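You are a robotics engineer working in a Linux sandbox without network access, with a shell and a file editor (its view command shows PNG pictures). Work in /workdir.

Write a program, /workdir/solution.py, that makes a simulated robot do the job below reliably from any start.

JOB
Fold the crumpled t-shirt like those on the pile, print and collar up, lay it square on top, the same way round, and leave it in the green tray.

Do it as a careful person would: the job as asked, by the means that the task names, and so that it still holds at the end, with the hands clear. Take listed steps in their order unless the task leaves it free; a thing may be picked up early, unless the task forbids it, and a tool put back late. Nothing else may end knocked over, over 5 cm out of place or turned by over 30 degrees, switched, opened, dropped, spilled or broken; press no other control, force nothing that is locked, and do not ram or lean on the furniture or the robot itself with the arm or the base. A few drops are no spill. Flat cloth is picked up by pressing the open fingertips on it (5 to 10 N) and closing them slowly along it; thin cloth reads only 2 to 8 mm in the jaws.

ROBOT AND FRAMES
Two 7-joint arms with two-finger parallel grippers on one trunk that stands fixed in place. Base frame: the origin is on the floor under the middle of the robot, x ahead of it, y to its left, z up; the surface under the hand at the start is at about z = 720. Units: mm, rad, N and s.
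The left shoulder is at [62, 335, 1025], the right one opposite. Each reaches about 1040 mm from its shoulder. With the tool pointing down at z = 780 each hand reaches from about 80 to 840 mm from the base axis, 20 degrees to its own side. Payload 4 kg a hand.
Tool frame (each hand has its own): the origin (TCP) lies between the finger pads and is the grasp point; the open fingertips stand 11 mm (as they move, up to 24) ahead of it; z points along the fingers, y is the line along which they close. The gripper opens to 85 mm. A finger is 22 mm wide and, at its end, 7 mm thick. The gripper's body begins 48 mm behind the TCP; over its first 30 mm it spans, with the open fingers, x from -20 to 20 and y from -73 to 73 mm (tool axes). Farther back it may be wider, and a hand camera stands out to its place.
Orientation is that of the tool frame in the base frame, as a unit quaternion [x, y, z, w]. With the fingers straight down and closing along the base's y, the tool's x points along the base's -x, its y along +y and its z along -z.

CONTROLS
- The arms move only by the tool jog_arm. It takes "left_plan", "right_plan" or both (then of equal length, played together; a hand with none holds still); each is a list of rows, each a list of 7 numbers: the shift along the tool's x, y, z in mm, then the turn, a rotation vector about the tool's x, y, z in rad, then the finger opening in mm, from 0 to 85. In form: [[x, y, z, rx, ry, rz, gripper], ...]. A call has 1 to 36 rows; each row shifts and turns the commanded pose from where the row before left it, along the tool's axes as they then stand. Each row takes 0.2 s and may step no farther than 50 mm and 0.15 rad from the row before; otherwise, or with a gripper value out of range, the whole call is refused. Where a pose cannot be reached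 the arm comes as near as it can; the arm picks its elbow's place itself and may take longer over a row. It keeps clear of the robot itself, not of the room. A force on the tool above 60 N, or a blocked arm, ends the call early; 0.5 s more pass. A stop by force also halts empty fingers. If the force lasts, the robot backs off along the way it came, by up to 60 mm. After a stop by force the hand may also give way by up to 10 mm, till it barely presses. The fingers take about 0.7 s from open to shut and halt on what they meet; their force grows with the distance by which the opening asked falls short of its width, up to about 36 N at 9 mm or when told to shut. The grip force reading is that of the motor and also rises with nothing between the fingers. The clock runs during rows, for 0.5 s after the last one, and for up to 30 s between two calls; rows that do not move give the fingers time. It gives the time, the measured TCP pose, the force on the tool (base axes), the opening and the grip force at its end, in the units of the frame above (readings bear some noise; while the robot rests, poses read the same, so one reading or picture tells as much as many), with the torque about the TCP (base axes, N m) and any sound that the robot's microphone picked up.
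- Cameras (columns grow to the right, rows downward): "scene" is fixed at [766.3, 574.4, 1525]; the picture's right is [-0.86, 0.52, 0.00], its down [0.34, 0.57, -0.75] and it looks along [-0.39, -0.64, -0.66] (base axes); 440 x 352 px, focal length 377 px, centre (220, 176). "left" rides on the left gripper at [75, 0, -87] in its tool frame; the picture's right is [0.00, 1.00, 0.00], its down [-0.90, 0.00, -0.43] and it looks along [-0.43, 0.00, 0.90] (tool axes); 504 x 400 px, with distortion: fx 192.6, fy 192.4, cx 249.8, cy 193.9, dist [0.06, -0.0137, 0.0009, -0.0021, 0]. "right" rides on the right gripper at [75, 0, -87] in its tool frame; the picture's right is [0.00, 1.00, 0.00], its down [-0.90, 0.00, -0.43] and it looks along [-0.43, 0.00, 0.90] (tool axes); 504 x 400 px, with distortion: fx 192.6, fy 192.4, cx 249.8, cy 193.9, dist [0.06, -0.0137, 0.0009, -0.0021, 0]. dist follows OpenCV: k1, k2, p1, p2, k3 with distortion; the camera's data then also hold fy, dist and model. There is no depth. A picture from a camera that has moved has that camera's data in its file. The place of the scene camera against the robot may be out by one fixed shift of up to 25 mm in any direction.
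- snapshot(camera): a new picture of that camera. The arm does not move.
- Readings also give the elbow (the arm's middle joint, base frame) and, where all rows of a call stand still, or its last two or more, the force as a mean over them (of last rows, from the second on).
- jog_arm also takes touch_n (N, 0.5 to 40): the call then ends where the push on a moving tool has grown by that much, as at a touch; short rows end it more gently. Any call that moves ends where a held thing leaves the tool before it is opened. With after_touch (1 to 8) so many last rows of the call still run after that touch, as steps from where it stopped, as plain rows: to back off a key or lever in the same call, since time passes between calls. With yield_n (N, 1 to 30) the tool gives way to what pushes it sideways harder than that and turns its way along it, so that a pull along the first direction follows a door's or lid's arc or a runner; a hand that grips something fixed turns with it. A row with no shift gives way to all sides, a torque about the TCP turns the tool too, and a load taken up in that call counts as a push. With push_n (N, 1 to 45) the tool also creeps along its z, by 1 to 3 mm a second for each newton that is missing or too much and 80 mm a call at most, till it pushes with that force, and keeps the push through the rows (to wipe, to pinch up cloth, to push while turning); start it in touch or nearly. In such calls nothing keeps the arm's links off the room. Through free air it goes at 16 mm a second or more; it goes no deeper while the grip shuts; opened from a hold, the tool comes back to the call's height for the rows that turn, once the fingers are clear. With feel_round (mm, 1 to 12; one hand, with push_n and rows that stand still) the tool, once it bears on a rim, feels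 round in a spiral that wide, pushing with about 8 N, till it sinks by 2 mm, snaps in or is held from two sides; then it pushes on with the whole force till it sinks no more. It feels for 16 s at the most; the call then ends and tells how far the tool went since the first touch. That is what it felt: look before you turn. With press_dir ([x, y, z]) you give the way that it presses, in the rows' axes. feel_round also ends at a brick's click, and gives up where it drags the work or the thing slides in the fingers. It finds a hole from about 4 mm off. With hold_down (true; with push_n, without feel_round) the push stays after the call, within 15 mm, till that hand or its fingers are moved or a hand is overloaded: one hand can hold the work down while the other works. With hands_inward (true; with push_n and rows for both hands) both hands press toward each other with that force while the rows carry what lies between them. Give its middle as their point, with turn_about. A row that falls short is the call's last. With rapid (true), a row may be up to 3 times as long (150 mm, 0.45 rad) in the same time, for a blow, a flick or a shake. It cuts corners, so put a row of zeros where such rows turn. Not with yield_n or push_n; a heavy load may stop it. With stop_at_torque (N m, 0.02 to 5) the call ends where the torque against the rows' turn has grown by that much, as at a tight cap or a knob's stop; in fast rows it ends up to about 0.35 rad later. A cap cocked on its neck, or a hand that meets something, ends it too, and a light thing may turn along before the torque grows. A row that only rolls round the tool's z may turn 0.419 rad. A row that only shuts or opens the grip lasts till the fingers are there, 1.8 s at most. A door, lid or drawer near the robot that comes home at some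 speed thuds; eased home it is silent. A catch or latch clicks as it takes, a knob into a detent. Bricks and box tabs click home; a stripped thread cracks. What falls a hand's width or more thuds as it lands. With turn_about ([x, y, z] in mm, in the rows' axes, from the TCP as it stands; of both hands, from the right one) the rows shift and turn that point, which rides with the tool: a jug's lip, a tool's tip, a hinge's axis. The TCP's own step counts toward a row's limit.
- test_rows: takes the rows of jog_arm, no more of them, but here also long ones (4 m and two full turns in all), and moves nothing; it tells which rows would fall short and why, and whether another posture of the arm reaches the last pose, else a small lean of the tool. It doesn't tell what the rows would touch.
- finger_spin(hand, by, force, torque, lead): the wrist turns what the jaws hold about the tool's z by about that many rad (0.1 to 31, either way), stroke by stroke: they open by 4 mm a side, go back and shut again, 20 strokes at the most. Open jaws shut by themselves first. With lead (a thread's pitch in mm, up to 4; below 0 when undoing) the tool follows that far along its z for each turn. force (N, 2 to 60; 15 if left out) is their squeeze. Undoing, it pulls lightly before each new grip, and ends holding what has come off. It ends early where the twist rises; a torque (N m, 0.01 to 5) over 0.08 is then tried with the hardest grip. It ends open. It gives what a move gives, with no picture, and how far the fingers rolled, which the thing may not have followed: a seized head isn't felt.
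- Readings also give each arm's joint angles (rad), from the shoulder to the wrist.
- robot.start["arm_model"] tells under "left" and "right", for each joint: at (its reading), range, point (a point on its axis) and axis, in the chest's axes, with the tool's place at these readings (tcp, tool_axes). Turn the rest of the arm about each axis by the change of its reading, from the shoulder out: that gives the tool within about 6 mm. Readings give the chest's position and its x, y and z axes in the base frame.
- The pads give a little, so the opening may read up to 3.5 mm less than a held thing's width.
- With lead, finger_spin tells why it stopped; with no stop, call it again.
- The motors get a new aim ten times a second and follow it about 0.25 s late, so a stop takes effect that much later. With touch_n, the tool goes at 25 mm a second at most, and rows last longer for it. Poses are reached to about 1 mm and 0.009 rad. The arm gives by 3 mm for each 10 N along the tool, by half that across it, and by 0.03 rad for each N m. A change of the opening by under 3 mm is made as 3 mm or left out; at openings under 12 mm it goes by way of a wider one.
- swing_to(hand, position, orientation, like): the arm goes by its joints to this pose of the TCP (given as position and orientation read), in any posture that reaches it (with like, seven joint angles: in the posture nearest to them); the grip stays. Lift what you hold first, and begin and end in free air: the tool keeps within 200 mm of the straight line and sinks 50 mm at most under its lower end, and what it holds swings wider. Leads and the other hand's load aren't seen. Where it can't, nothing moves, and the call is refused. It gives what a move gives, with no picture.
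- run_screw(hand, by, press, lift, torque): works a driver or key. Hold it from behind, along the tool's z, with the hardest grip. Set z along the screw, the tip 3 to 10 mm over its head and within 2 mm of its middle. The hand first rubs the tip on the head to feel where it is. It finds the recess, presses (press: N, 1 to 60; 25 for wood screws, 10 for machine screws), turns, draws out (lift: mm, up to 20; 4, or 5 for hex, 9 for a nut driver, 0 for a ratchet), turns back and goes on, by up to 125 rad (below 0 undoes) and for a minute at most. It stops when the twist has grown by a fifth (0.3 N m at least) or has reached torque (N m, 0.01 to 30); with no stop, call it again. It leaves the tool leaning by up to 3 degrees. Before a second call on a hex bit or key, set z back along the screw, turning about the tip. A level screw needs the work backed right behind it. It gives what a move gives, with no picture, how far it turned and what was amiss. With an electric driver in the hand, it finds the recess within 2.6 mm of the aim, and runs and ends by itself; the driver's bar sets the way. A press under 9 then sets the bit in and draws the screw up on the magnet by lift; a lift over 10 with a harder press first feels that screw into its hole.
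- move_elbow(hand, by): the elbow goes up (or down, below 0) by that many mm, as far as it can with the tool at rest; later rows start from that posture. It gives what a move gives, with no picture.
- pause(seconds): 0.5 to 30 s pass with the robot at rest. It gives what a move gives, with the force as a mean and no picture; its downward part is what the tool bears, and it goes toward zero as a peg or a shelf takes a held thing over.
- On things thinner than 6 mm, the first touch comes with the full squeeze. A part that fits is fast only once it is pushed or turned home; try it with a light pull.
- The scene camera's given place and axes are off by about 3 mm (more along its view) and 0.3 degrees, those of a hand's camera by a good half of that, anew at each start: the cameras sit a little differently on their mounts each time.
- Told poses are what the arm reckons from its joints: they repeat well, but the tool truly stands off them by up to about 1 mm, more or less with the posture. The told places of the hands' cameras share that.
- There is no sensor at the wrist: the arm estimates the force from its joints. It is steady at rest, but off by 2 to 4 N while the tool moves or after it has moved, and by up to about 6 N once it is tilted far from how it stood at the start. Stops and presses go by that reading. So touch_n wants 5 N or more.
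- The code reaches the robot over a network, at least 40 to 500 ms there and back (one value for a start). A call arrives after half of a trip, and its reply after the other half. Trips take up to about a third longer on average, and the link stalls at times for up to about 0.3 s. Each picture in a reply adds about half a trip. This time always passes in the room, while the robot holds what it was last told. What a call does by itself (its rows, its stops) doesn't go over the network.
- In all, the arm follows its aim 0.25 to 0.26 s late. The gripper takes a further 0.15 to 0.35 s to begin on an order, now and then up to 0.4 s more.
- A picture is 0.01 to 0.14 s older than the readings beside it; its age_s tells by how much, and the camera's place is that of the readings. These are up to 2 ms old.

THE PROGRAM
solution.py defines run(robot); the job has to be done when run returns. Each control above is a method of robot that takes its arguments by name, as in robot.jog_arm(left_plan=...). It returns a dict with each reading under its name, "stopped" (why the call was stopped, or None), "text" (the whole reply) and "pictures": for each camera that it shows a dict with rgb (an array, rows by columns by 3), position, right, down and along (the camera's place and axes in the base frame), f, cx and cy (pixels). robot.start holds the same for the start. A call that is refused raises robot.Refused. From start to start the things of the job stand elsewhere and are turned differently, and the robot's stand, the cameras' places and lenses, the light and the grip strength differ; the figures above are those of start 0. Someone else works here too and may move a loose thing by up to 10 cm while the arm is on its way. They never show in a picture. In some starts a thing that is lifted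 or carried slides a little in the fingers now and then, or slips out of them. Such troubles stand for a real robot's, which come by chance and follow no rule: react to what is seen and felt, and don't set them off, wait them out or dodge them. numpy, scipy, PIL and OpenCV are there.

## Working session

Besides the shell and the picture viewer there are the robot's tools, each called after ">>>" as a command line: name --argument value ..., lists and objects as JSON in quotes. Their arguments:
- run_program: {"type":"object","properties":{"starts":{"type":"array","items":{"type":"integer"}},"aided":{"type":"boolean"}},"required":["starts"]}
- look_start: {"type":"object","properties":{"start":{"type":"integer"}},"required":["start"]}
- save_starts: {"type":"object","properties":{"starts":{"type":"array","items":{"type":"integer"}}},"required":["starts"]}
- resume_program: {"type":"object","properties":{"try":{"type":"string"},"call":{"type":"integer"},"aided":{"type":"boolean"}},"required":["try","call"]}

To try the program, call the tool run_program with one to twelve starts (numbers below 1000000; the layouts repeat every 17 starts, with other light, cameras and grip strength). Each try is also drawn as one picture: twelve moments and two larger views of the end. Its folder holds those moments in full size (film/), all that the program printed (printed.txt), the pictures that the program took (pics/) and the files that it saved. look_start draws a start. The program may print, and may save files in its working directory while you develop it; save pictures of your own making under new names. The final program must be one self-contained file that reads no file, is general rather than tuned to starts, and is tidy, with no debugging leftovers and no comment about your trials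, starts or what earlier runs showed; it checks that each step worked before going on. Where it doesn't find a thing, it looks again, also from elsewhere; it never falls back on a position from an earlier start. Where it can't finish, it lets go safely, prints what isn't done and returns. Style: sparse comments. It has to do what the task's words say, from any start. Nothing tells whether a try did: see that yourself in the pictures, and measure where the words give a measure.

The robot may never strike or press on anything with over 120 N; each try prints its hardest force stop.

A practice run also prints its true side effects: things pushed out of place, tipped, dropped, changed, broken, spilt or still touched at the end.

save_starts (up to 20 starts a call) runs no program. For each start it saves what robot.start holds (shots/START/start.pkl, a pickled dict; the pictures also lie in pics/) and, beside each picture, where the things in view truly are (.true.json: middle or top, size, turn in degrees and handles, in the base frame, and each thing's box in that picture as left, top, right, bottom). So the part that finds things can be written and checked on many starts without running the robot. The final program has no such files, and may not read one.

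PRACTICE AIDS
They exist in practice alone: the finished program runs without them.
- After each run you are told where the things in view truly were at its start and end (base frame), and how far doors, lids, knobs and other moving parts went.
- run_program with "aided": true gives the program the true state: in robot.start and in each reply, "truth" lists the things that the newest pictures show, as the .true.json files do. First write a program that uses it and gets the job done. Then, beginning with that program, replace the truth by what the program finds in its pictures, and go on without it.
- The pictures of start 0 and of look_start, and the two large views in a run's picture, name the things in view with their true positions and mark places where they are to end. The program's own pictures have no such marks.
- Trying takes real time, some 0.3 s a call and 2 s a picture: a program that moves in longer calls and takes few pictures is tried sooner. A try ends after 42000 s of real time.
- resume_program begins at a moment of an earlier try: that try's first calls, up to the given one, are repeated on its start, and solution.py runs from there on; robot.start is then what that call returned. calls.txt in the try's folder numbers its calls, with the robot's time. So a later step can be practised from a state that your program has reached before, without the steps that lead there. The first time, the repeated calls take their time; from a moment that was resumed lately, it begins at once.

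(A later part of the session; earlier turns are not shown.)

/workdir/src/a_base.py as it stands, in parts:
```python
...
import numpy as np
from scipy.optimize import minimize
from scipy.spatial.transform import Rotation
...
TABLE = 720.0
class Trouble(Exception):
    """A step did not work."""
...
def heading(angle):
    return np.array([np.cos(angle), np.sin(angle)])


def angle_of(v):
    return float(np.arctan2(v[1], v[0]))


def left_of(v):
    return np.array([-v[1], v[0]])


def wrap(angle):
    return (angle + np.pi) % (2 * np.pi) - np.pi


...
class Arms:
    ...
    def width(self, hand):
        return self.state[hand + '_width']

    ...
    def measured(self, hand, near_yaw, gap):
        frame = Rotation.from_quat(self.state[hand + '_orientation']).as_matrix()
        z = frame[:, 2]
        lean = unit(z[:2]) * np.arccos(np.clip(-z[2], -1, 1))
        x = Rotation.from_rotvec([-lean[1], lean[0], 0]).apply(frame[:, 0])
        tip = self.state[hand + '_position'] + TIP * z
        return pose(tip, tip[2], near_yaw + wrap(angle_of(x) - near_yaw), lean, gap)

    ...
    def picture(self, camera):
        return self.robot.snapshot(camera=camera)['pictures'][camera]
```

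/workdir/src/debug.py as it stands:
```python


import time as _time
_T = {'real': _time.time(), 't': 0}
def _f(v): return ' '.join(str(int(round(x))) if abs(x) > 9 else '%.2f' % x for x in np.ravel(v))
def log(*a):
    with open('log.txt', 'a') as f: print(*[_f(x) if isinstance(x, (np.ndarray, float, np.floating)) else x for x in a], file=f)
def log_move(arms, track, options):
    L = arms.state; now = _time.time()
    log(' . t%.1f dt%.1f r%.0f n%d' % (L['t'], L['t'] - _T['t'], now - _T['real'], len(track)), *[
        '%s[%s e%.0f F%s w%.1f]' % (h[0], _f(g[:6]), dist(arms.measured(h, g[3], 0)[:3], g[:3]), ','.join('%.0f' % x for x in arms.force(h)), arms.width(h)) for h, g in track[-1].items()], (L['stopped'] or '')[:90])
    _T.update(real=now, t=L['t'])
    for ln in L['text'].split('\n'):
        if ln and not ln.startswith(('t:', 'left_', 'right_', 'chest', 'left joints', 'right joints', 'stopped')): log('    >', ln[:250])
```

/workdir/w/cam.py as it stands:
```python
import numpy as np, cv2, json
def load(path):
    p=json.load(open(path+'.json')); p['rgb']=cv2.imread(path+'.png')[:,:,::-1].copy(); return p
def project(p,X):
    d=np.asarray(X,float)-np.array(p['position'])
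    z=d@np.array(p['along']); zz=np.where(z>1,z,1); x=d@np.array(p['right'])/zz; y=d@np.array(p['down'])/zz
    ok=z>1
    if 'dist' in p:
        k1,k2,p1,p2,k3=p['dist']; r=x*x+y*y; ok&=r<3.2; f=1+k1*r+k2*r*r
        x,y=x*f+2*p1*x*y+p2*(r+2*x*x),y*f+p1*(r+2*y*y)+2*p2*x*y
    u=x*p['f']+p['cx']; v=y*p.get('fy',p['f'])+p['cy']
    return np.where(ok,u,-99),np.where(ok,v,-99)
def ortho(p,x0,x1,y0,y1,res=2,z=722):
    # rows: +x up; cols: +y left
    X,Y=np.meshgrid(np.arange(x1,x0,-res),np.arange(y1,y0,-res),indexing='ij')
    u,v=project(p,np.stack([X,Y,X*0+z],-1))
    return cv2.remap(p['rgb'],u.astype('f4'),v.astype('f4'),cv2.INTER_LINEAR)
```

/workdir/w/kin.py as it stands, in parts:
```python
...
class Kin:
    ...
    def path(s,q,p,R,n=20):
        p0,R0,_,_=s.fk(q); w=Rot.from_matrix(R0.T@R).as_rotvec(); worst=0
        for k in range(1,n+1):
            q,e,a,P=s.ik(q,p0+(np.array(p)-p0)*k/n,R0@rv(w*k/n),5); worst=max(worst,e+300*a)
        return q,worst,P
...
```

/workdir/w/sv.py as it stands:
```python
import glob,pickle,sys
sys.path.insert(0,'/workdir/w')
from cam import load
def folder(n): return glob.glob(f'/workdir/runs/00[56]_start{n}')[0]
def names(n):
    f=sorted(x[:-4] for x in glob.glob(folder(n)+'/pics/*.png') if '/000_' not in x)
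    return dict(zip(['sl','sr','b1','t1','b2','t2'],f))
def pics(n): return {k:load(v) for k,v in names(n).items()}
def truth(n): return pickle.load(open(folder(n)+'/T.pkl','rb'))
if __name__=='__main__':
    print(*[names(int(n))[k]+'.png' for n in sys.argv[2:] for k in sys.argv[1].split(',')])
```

View /workdir/w/m0.png

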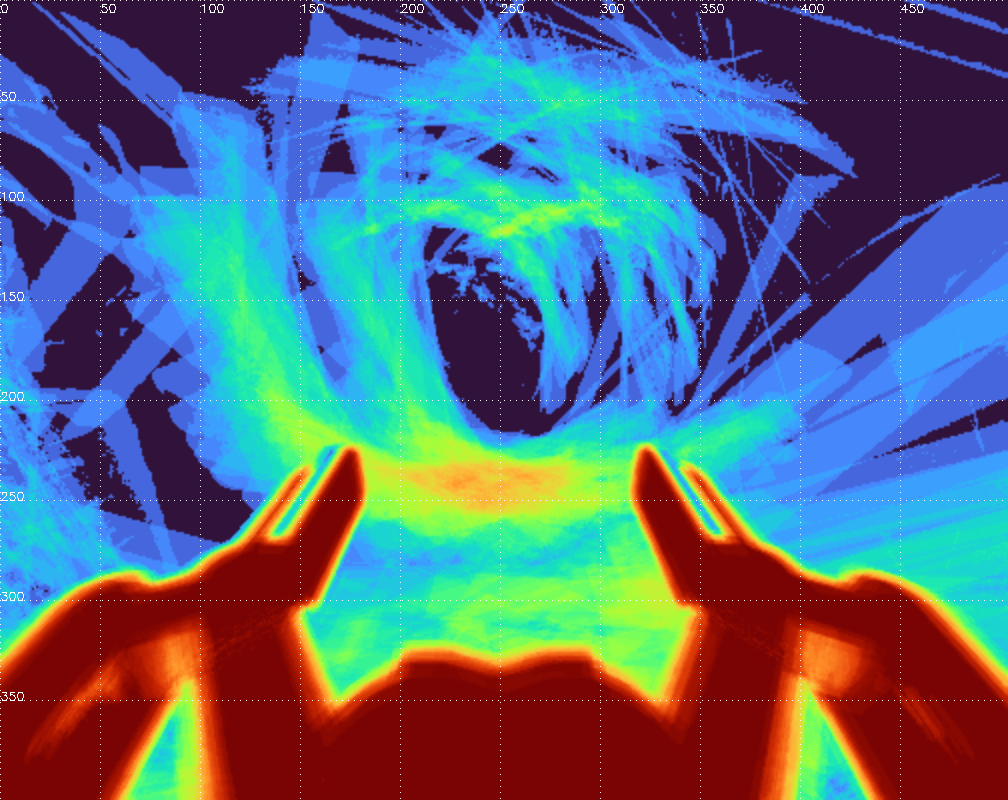

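```bash
cd /workdir && cat > src/b_sight.py <<'E'
# ---------------------------------------------------------------- sight
# Pictures are turned into maps of level planes: rows along x, columns along y.

CELL = 2.0
ORIGIN = np.array([100.0, -1150.0])
GRID = np.stack(np.meshgrid(np.arange(520), np.arange(1150), indexing='ij'), -1) * CELL + ORIGIN
RIM = {'basket': TABLE + 45, 'tray': TABLE + 60}
FINGER_OUTLINE = [(0, 400), (0, 322), (45, 282), (90, 280), (112, 264), (148, 222), (168, 215), (184, 218),
                  (190, 250), (164, 306), (170, 338), (198, 316), (250, 316), (250, 400)]


def sample(chart, points):
    index = np.round((np.asarray(points) - ORIGIN) / CELL).astype(int)
    return chart[np.clip(index[..., 0], 0, chart.shape[0] - 1), np.clip(index[..., 1], 0, chart.shape[1] - 1)]


def painted(polygon):
    chart = np.zeros(GRID.shape[:2], np.uint8)
    cv2.fillPoly(chart, [np.round((polygon - ORIGIN) / CELL * 16).astype(np.int32)[:, ::-1]], 1, shift=4)
    return chart > 0


def depth_in(mask):
    """Distance to the edge of a mask, positive inside."""
    inside, outside = (cv2.distanceTransform(m.astype(np.uint8), cv2.DIST_L2, 5) for m in (mask, ~mask))
    return CELL * np.where(mask, inside - 0.5, 0.5 - outside)


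def opened(mask, mm):
    size = int(mm / CELL) | 1
    return cv2.morphologyEx(mask.astype(np.uint8), cv2.MORPH_OPEN, cv2.getStructuringElement(cv2.MORPH_ELLIPSE, (size, size))) > 0


def area(mask):
    return float(mask.sum()) * CELL ** 2


def outline(mask):
    """Edge of the largest patch, counter-clockwise; None without one."""
    contours, _ = cv2.findContours(mask.astype(np.uint8), cv2.RETR_EXTERNAL, cv2.CHAIN_APPROX_NONE)
    if not contours:
        return None
    points = max(contours, key=cv2.contourArea)[:, 0, ::-1] * CELL + ORIGIN
    return points if cv2.contourArea(points.astype(np.float32), True) > 0 else points[::-1]


def patch(mask):
    edge = outline(mask)
    return mask if edge is None else painted(edge)


def hull(mask):
    edge = outline(mask)
    return mask if edge is None else painted(cv2.convexHull(edge.astype(np.float32))[:, 0])


class View:
    """One picture of a hand's camera, taken with open fingers, sorted into kinds of surface."""

    def __init__(self, picture):
        self.camera, self.pixels = picture, {}
        rgb = cv2.GaussianBlur(np.asarray(picture['rgb'], np.float32), (0, 0), 0.7)
        logs = np.log(rgb + 4)
        red, yellow = logs[..., 0] - logs[..., 1], logs[..., 1] - logs[..., 2]
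        seen = np.ones(red.shape, np.uint8)
        fingers = np.array(FINGER_OUTLINE)
        cv2.fillPoly(seen, [fingers, fingers * [-1, 1] + [498, 0]], 0)
        seen[310:, -8:] = 0
        wood = (seen > 0) & (red > 0.12) & (red < 0.65) & (yellow > 0.2) & (np.abs(yellow - red - 0.15) < 0.3)
        if wood.mean() > 0.05:
            red += np.clip(0.4 - np.median(red[wood]), -0.02, 0.14)
            yellow += np.clip(0.5 - np.median(yellow[wood]), -0.02, 0.16)
        lit = rgb.max(2) > 22
        cloth = np.minimum.reduce([yellow - 0.17 - 1.8 * red, yellow - 0.57, 2 * red + 0.1])
        self.layers = {
            'seen': seen - 0.5,
            'cloth': np.where(lit, cloth, -0.3),
            'tray': np.where(lit, np.minimum(-0.15 - red, yellow - 0.2), -0.3),
            'basket': np.where(lit, np.minimum(0.05 - yellow, -0.03 - red), -0.3),
            'wood': np.where(lit, np.minimum(red - 0.1, yellow - np.maximum(0.2, 1.15 * red - 0.15)), -0.3),
            'yellow': yellow}

    def chart(self, layer, z):
        if z not in self.pixels:
            c = self.camera
            frame = np.array([c['right'], c['down'], c['along']], np.float32)
            rays = (GRID - c['position'][:2]).astype(np.float32) @ frame[:, :2].T + np.float32(z - c['position'][2]) * frame[:, 2]
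            x, y = (rays[..., i] / np.maximum(rays[..., 2], 1) for i in (0, 1))
            k1, k2, p1, p2, _ = c['dist']
            r = np.minimum(x * x + y * y, 3.5)
            bulge = 1 + k1 * r + k2 * r * r
            self.pixels[z] = ((x * bulge + 2 * p1 * x * y + p2 * (r + 2 * x * x)) * c['f'] + c['cx'],
                              np.where(r < 3.2, (y * bulge + p1 * (r + 2 * y * y) + 2 * p2 * x * y) * c['fy'] + c['cy'], -9))
        u, v = (m.astype(np.float32) for m in self.pixels[z])
        return cv2.remap(self.layers[layer].astype(np.float32), u, v, cv2.INTER_LINEAR, borderValue=-1)

    def mask(self, layer, z):
        return (self.chart(layer, z) > 0) & (self.chart('seen', z) > 0.4)


def agreed(views, layer, z):
    """Where all views that see a place show this surface there."""
    some = np.any([view.mask(layer, z) for view in views], 0)
    return some & np.all([view.mask(layer, z) | ~view.mask('seen', z) for view in views], 0)


def container(views, kind):
    """Footprint of the basket or the tray; None if it is not in view."""
    top, foot = (hull(opened(np.any([view.mask(kind, z) for view in views], 0), 5)) for z in (RIM[kind], TABLE))
    return top & foot if area(top & foot) > 9000 else None


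def table_top(views):
    known = np.any([view.mask('seen', TABLE) for view in views], 0)
    top = np.any([view.mask(layer, TABLE) for view in views for layer in ('wood', 'cloth', 'tray', 'basket')], 0)
    gaps, nearest = ndimage.distance_transform_edt(~known, return_indices=True)
    return patch(opened(top[tuple(nearest)] & (gaps * CELL < 70), 60))


class Box:
    """The smallest rectangle round a mask; `way` runs along its longer side."""

    def __init__(self, mask):
        centre, size, degrees = cv2.minAreaRect(outline(mask).astype(np.float32))
        self.centre, self.size = np.array(centre), np.sort(size)[::-1] + CELL
        self.way = heading(np.radians(degrees + 90 * (size[1] > size[0])))


def print_marks(views, mask, z):
    """How much bluer than the cloth each place within the mask is."""
    inner = depth_in(mask) > 12
    total, count = np.zeros(mask.shape), np.zeros(mask.shape)
    for view in views:
        yellow, seen = view.chart('yellow', z), view.mask('seen', z) & inner
        if seen.any():
            total += seen * (np.median(yellow[seen]) - yellow)
            count += seen
    return total / np.maximum(count, 1)


def print_bar(marks):
    """Middle of the solid bar under the collar; None if it does not show."""
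    blurred = cv2.GaussianBlur(marks, (0, 0), 4 / CELL)
    if blurred.max() < 0.5:
        return None
    labels, _ = ndimage.label(blurred > 0.6 * blurred.max())
    return GRID[labels == labels.flat[blurred.argmax()]].mean(0)


class Bundle:
    """A folded shirt or the pile: centre, way to the collar, length and width."""

    def __init__(self, views, mask, z):
        self.mask, self.z, self.edge = mask, z, outline(mask)
        marks = print_marks(views, mask, z)
        self.bar = print_bar(marks)
        if self.bar is None:
            raise Trouble('no print shows on the folded shirt')
        offsets = GRID[mask] - self.bar
        weights = np.clip(marks[mask] - 0.12, 0, 0.3) * (np.linalg.norm(offsets, axis=1) > 22)
        rough = angle_of(-(weights @ offsets))
        self.way = heading(min(rough + np.radians(np.arange(-40, 40.1, 0.5)), key=self.unevenness))
        (back, right), (front, left) = self.extent(self.way)
        self.length, self.width = front - back, left - right
        self.centre = (front + back) / 2 * self.way + (left + right) / 2 * left_of(self.way)

    def extent(self, way):
        flat = self.edge @ np.array([way, left_of(way)]).T
        return np.percentile(flat, 4, axis=0), np.percentile(flat, 96, axis=0)

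    def unevenness(self, angle):
        """How far the edge runs from the two sides and the folded end of its rectangle."""
        way = heading(angle)
        along, across = self.edge @ way, self.edge @ left_of(way)
        (back, right), (_, left) = self.extent(way)
        return np.minimum(np.abs([along - back, across - right, across - left]).min(0), 15).mean()


def top_height(views, middle, heights):
    """The height at which two views of the cloth round a place look alike."""
    near = np.linalg.norm(GRID - middle, axis=2) < 70
    return max(heights, key=lambda z: np.corrcoef(*(view.chart('yellow', z)[near] for view in views))[0, 1])


def pile_in(views):
    tray = container(views, 'tray')
    if tray is None:
        raise Trouble('the tray is not in view')
    rough = patch(opened(agreed(views, 'cloth', RIM['tray']) & tray, 12))
    if area(rough) < 12000:
        raise Trouble('no pile shows in the tray')
    z = top_height(views, GRID[rough].mean(0), TABLE + np.arange(20, 100, 4))
    return Bundle(views, patch(opened(agreed(views, 'cloth', z - 4) & tray, 12)), z)
E
sed -i 's/^from scipy.optimize import minimize/from scipy import ndimage/' src/a_base.py
cat > w/S.py <<'E'
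import glob,sys,os
sys.path.insert(0,'/workdir/w')
for f in sorted(glob.glob('/workdir/src/[a-z]_*.py'))+['/workdir/src/debug.py']: exec(compile(open(f).read(),f,'exec'))
from cam import load,ortho
def log(*a): print(*[_f(x) if isinstance(x, (np.ndarray, float, np.floating)) else x for x in a])
def rgbmap(p,z): return ortho(p,ORIGIN[0]-CELL,ORIGIN[0]+CELL*(GRID.shape[0]-1),ORIGIN[1]-CELL,ORIGIN[1]+CELL*(GRID.shape[1]-1),CELL,z)[::-1,::-1].copy()
def draw(im,pts,col,closed=True):
    if pts is not None: cv2.polylines(im,[np.round((np.asarray(pts)-ORIGIN)/CELL*16).astype('i4')[:,::-1]],closed,col,1,cv2.LINE_AA,4)
def dot(im,p,col,r=3): cv2.circle(im,tuple(int(v) for v in np.round((np.asarray(p)[:2]-ORIGIN)/CELL)[::-1]),r,col,1)
def crop(im,c,hx,hy,scale=1,label=''):
    i,j=np.round((np.asarray(c)-ORIGIN)/CELL).astype(int)+400; P=np.pad(im,((400,400),(400,400),(0,0))); a,b=int(hx/CELL),int(hy/CELL)
    o=cv2.resize(P[i-a:i+a,j-b:j+b][::-1,::-1],None,fx=scale,fy=scale,interpolation=cv2.INTER_CUBIC if scale>1 else cv2.INTER_AREA)
    for k,l in enumerate(label.split('\n')): cv2.putText(o,l,(3,13+13*k),0,.42,(255,255,255))
    return o
def tile(T,cols,out):
    T=list(T)
    while len(T)%cols: T.append(T[0]*0)
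    cv2.imwrite(out,np.vstack([np.hstack(T[i:i+cols]) for i in range(0,len(T),cols)])[:,:,::-1])
E
cat > w/t3.py <<'E'
exec(open('/workdir/w/S.py').read())
import sv,time
A=[];B=[]
for n in range(17,34):
    P=sv.pics(n); T=sv.truth(n); t=time.time(); V=[View(P['sl']),View(P['sr'])]
    top=table_top(V); b=container(V,'basket'); g=container(V,'tray'); t1=time.time()
    im=np.maximum(rgbmap(P['sl'],720)*V[0].mask('seen',720)[...,None],rgbmap(P['sr'],720)*V[1].mask('seen',720)[...,None])
    draw(im,outline(top),(255,255,255))
    for m in (b,g):
        if m is not None: draw(im,outline(m),(255,0,255))
    A.append(crop(im,(550,0),450,1100,.5,str(n-17)))
    W=[View(P['t1']),View(P['t2'])]; p=pile_in(W); t2=time.time(); tr=T['folded yellow t-shirt1']; tr2=T['folded yellow t-shirt']
    bb=Box(container([View(P['b1']),View(P['b2'])],'basket')); tb=T['washing basket']
    e=p.centre-tr['centre'][:2]; e2=p.centre-tr2['centre'][:2]
    log(n,'z',p.z,'size',p.length,p.width,'err',np.array([e@p.way,e@left_of(p.way)]),'|',np.array([e2@p.way,e2@left_of(p.way)]),'ang',np.degrees(wrap(angle_of(p.way)-np.radians(tr['yaw']+90))),'bar',(p.bar-p.centre)@p.way,(p.bar-p.centre)@left_of(p.way),'| basket',bb.centre-tb['centre'][:2],bb.size,(np.degrees(angle_of(bb.way))-tb['yaw'])%180,'t',t1-t,t2-t1)
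    im=rgbmap(P['t1'],p.z); draw(im,p.edge,(255,255,255)); draw(im,[p.centre,p.centre+100*p.way],(255,0,0),False); B.append(crop(im,p.centre,140,140,2,str(n)))
tile(A,3,'w/m0.png'); tile(B,6,'w/m1.png')
E
python3 w/t3.py
```

```text
17 z 764 size 183 165 err -2.84 -3.55 | -3.02 7.08 ang 1.25 bar 10 -0.30 | basket -0.16 -0.44 272 222 90 t 0.24 0.92
18 z 764 size 185 167 err -5.09 -3.47 | -9 4.00 ang 1.47 bar 11 -0.43 | basket -0.19 -0.44 277 223 90 t 0.18 0.76
19 z 764 size 187 169 err -5.58 -0.68 | -3.82 10 ang 1.08 bar 10 -0.52 | basket 3.36 0.38 273 223 90 t 0.19 0.82
20 z 760 size 186 172 err -1.93 -3.69 | -3.88 5.32 ang -0.78 bar 10 -0.47 | basket -1.00 0.00 270 220 89 t 0.21 0.83
21 z 764 size 184 169 err -2.49 -2.46 | -8.82 0.69 ang 1.34 bar 10 0.20 | basket 0.20 -0.40 275 225 90 t 0.20 0.81
22 z 760 size 188 173 err 1.09 1.92 | -5.43 4.46 ang 0.24 bar 8.69 -0.03 | basket 0.54 -0.10 273 222 90 t 0.20 0.84
23 z 764 size 185 169 err 0.26 -0.56 | -6.03 2.52 ang 2.10 bar 8.58 -0.00 | basket 1.54 0.21 274 223 90 t 0.20 0.81
24 z 760 size 186 169 err -2.74 -2.13 | -1.92 4.22 ang 1.69 bar 11 0.12 | basket 0.33 1.26 274 224 90 t 0.19 0.82
25 z 760 size 187 172 err -0.38 0.07 | -6.25 4.01 ang -0.25 bar 8.71 -0.41 | basket 1.39 1.60 272 223 90 t 0.19 0.83
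26 z 760 size 187 167 err -1.97 -3.68 | -5.37 4.71 ang 1.26 bar 8.49 0.30 | basket 3.04 -0.62 271 222 90 t 0.20 0.76
27 z 764 size 186 169 err 1.86 -0.45 | -4.60 2.91 ang 0.57 bar 8.27 -0.60 | basket -0.67 -1.48 274 224 91 t 0.19 0.75
28 z 764 size 185 170 err -0.74 -1.29 | -5.83 3.92 ang 0.74 bar 8.30 -0.04 | basket 1.84 -0.13 273 222 91 t 0.18 0.76
29 z 764 size 184 172 err -1.56 -2.28 | -1.15 4.92 ang 0.52 bar 9 -0.30 | basket -0.02 -0.52 273 222 90 t 0.19 0.79
30 z 760 size 187 171 err 0.65 -2.68 | -5.21 1.29 ang 1.98 bar 8.88 0.38 | basket 0.74 0.79 275 224 90 t 0.20 0.82
31 z 760 size 186 172 err -2.04 -4.07 | -8.45 -0.61 ang 1.46 bar 11 0.29 | basket 4.05 -0.01 274 223 90 t 0.20 0.80
32 z 764 size 186 172 err -5.49 -1.54 | -12 1.71 ang -0.42 bar 10 -0.84 | basket 0.32 -0.97 276 225 90 t 0.19 0.81
33 z 764 size 184 172 err 1.30 -2.41 | -0.76 5.38 ang -0.89 bar 9 -0.86 | basket 3.00 4.00 270 222 89 t 0.19 0.79
```

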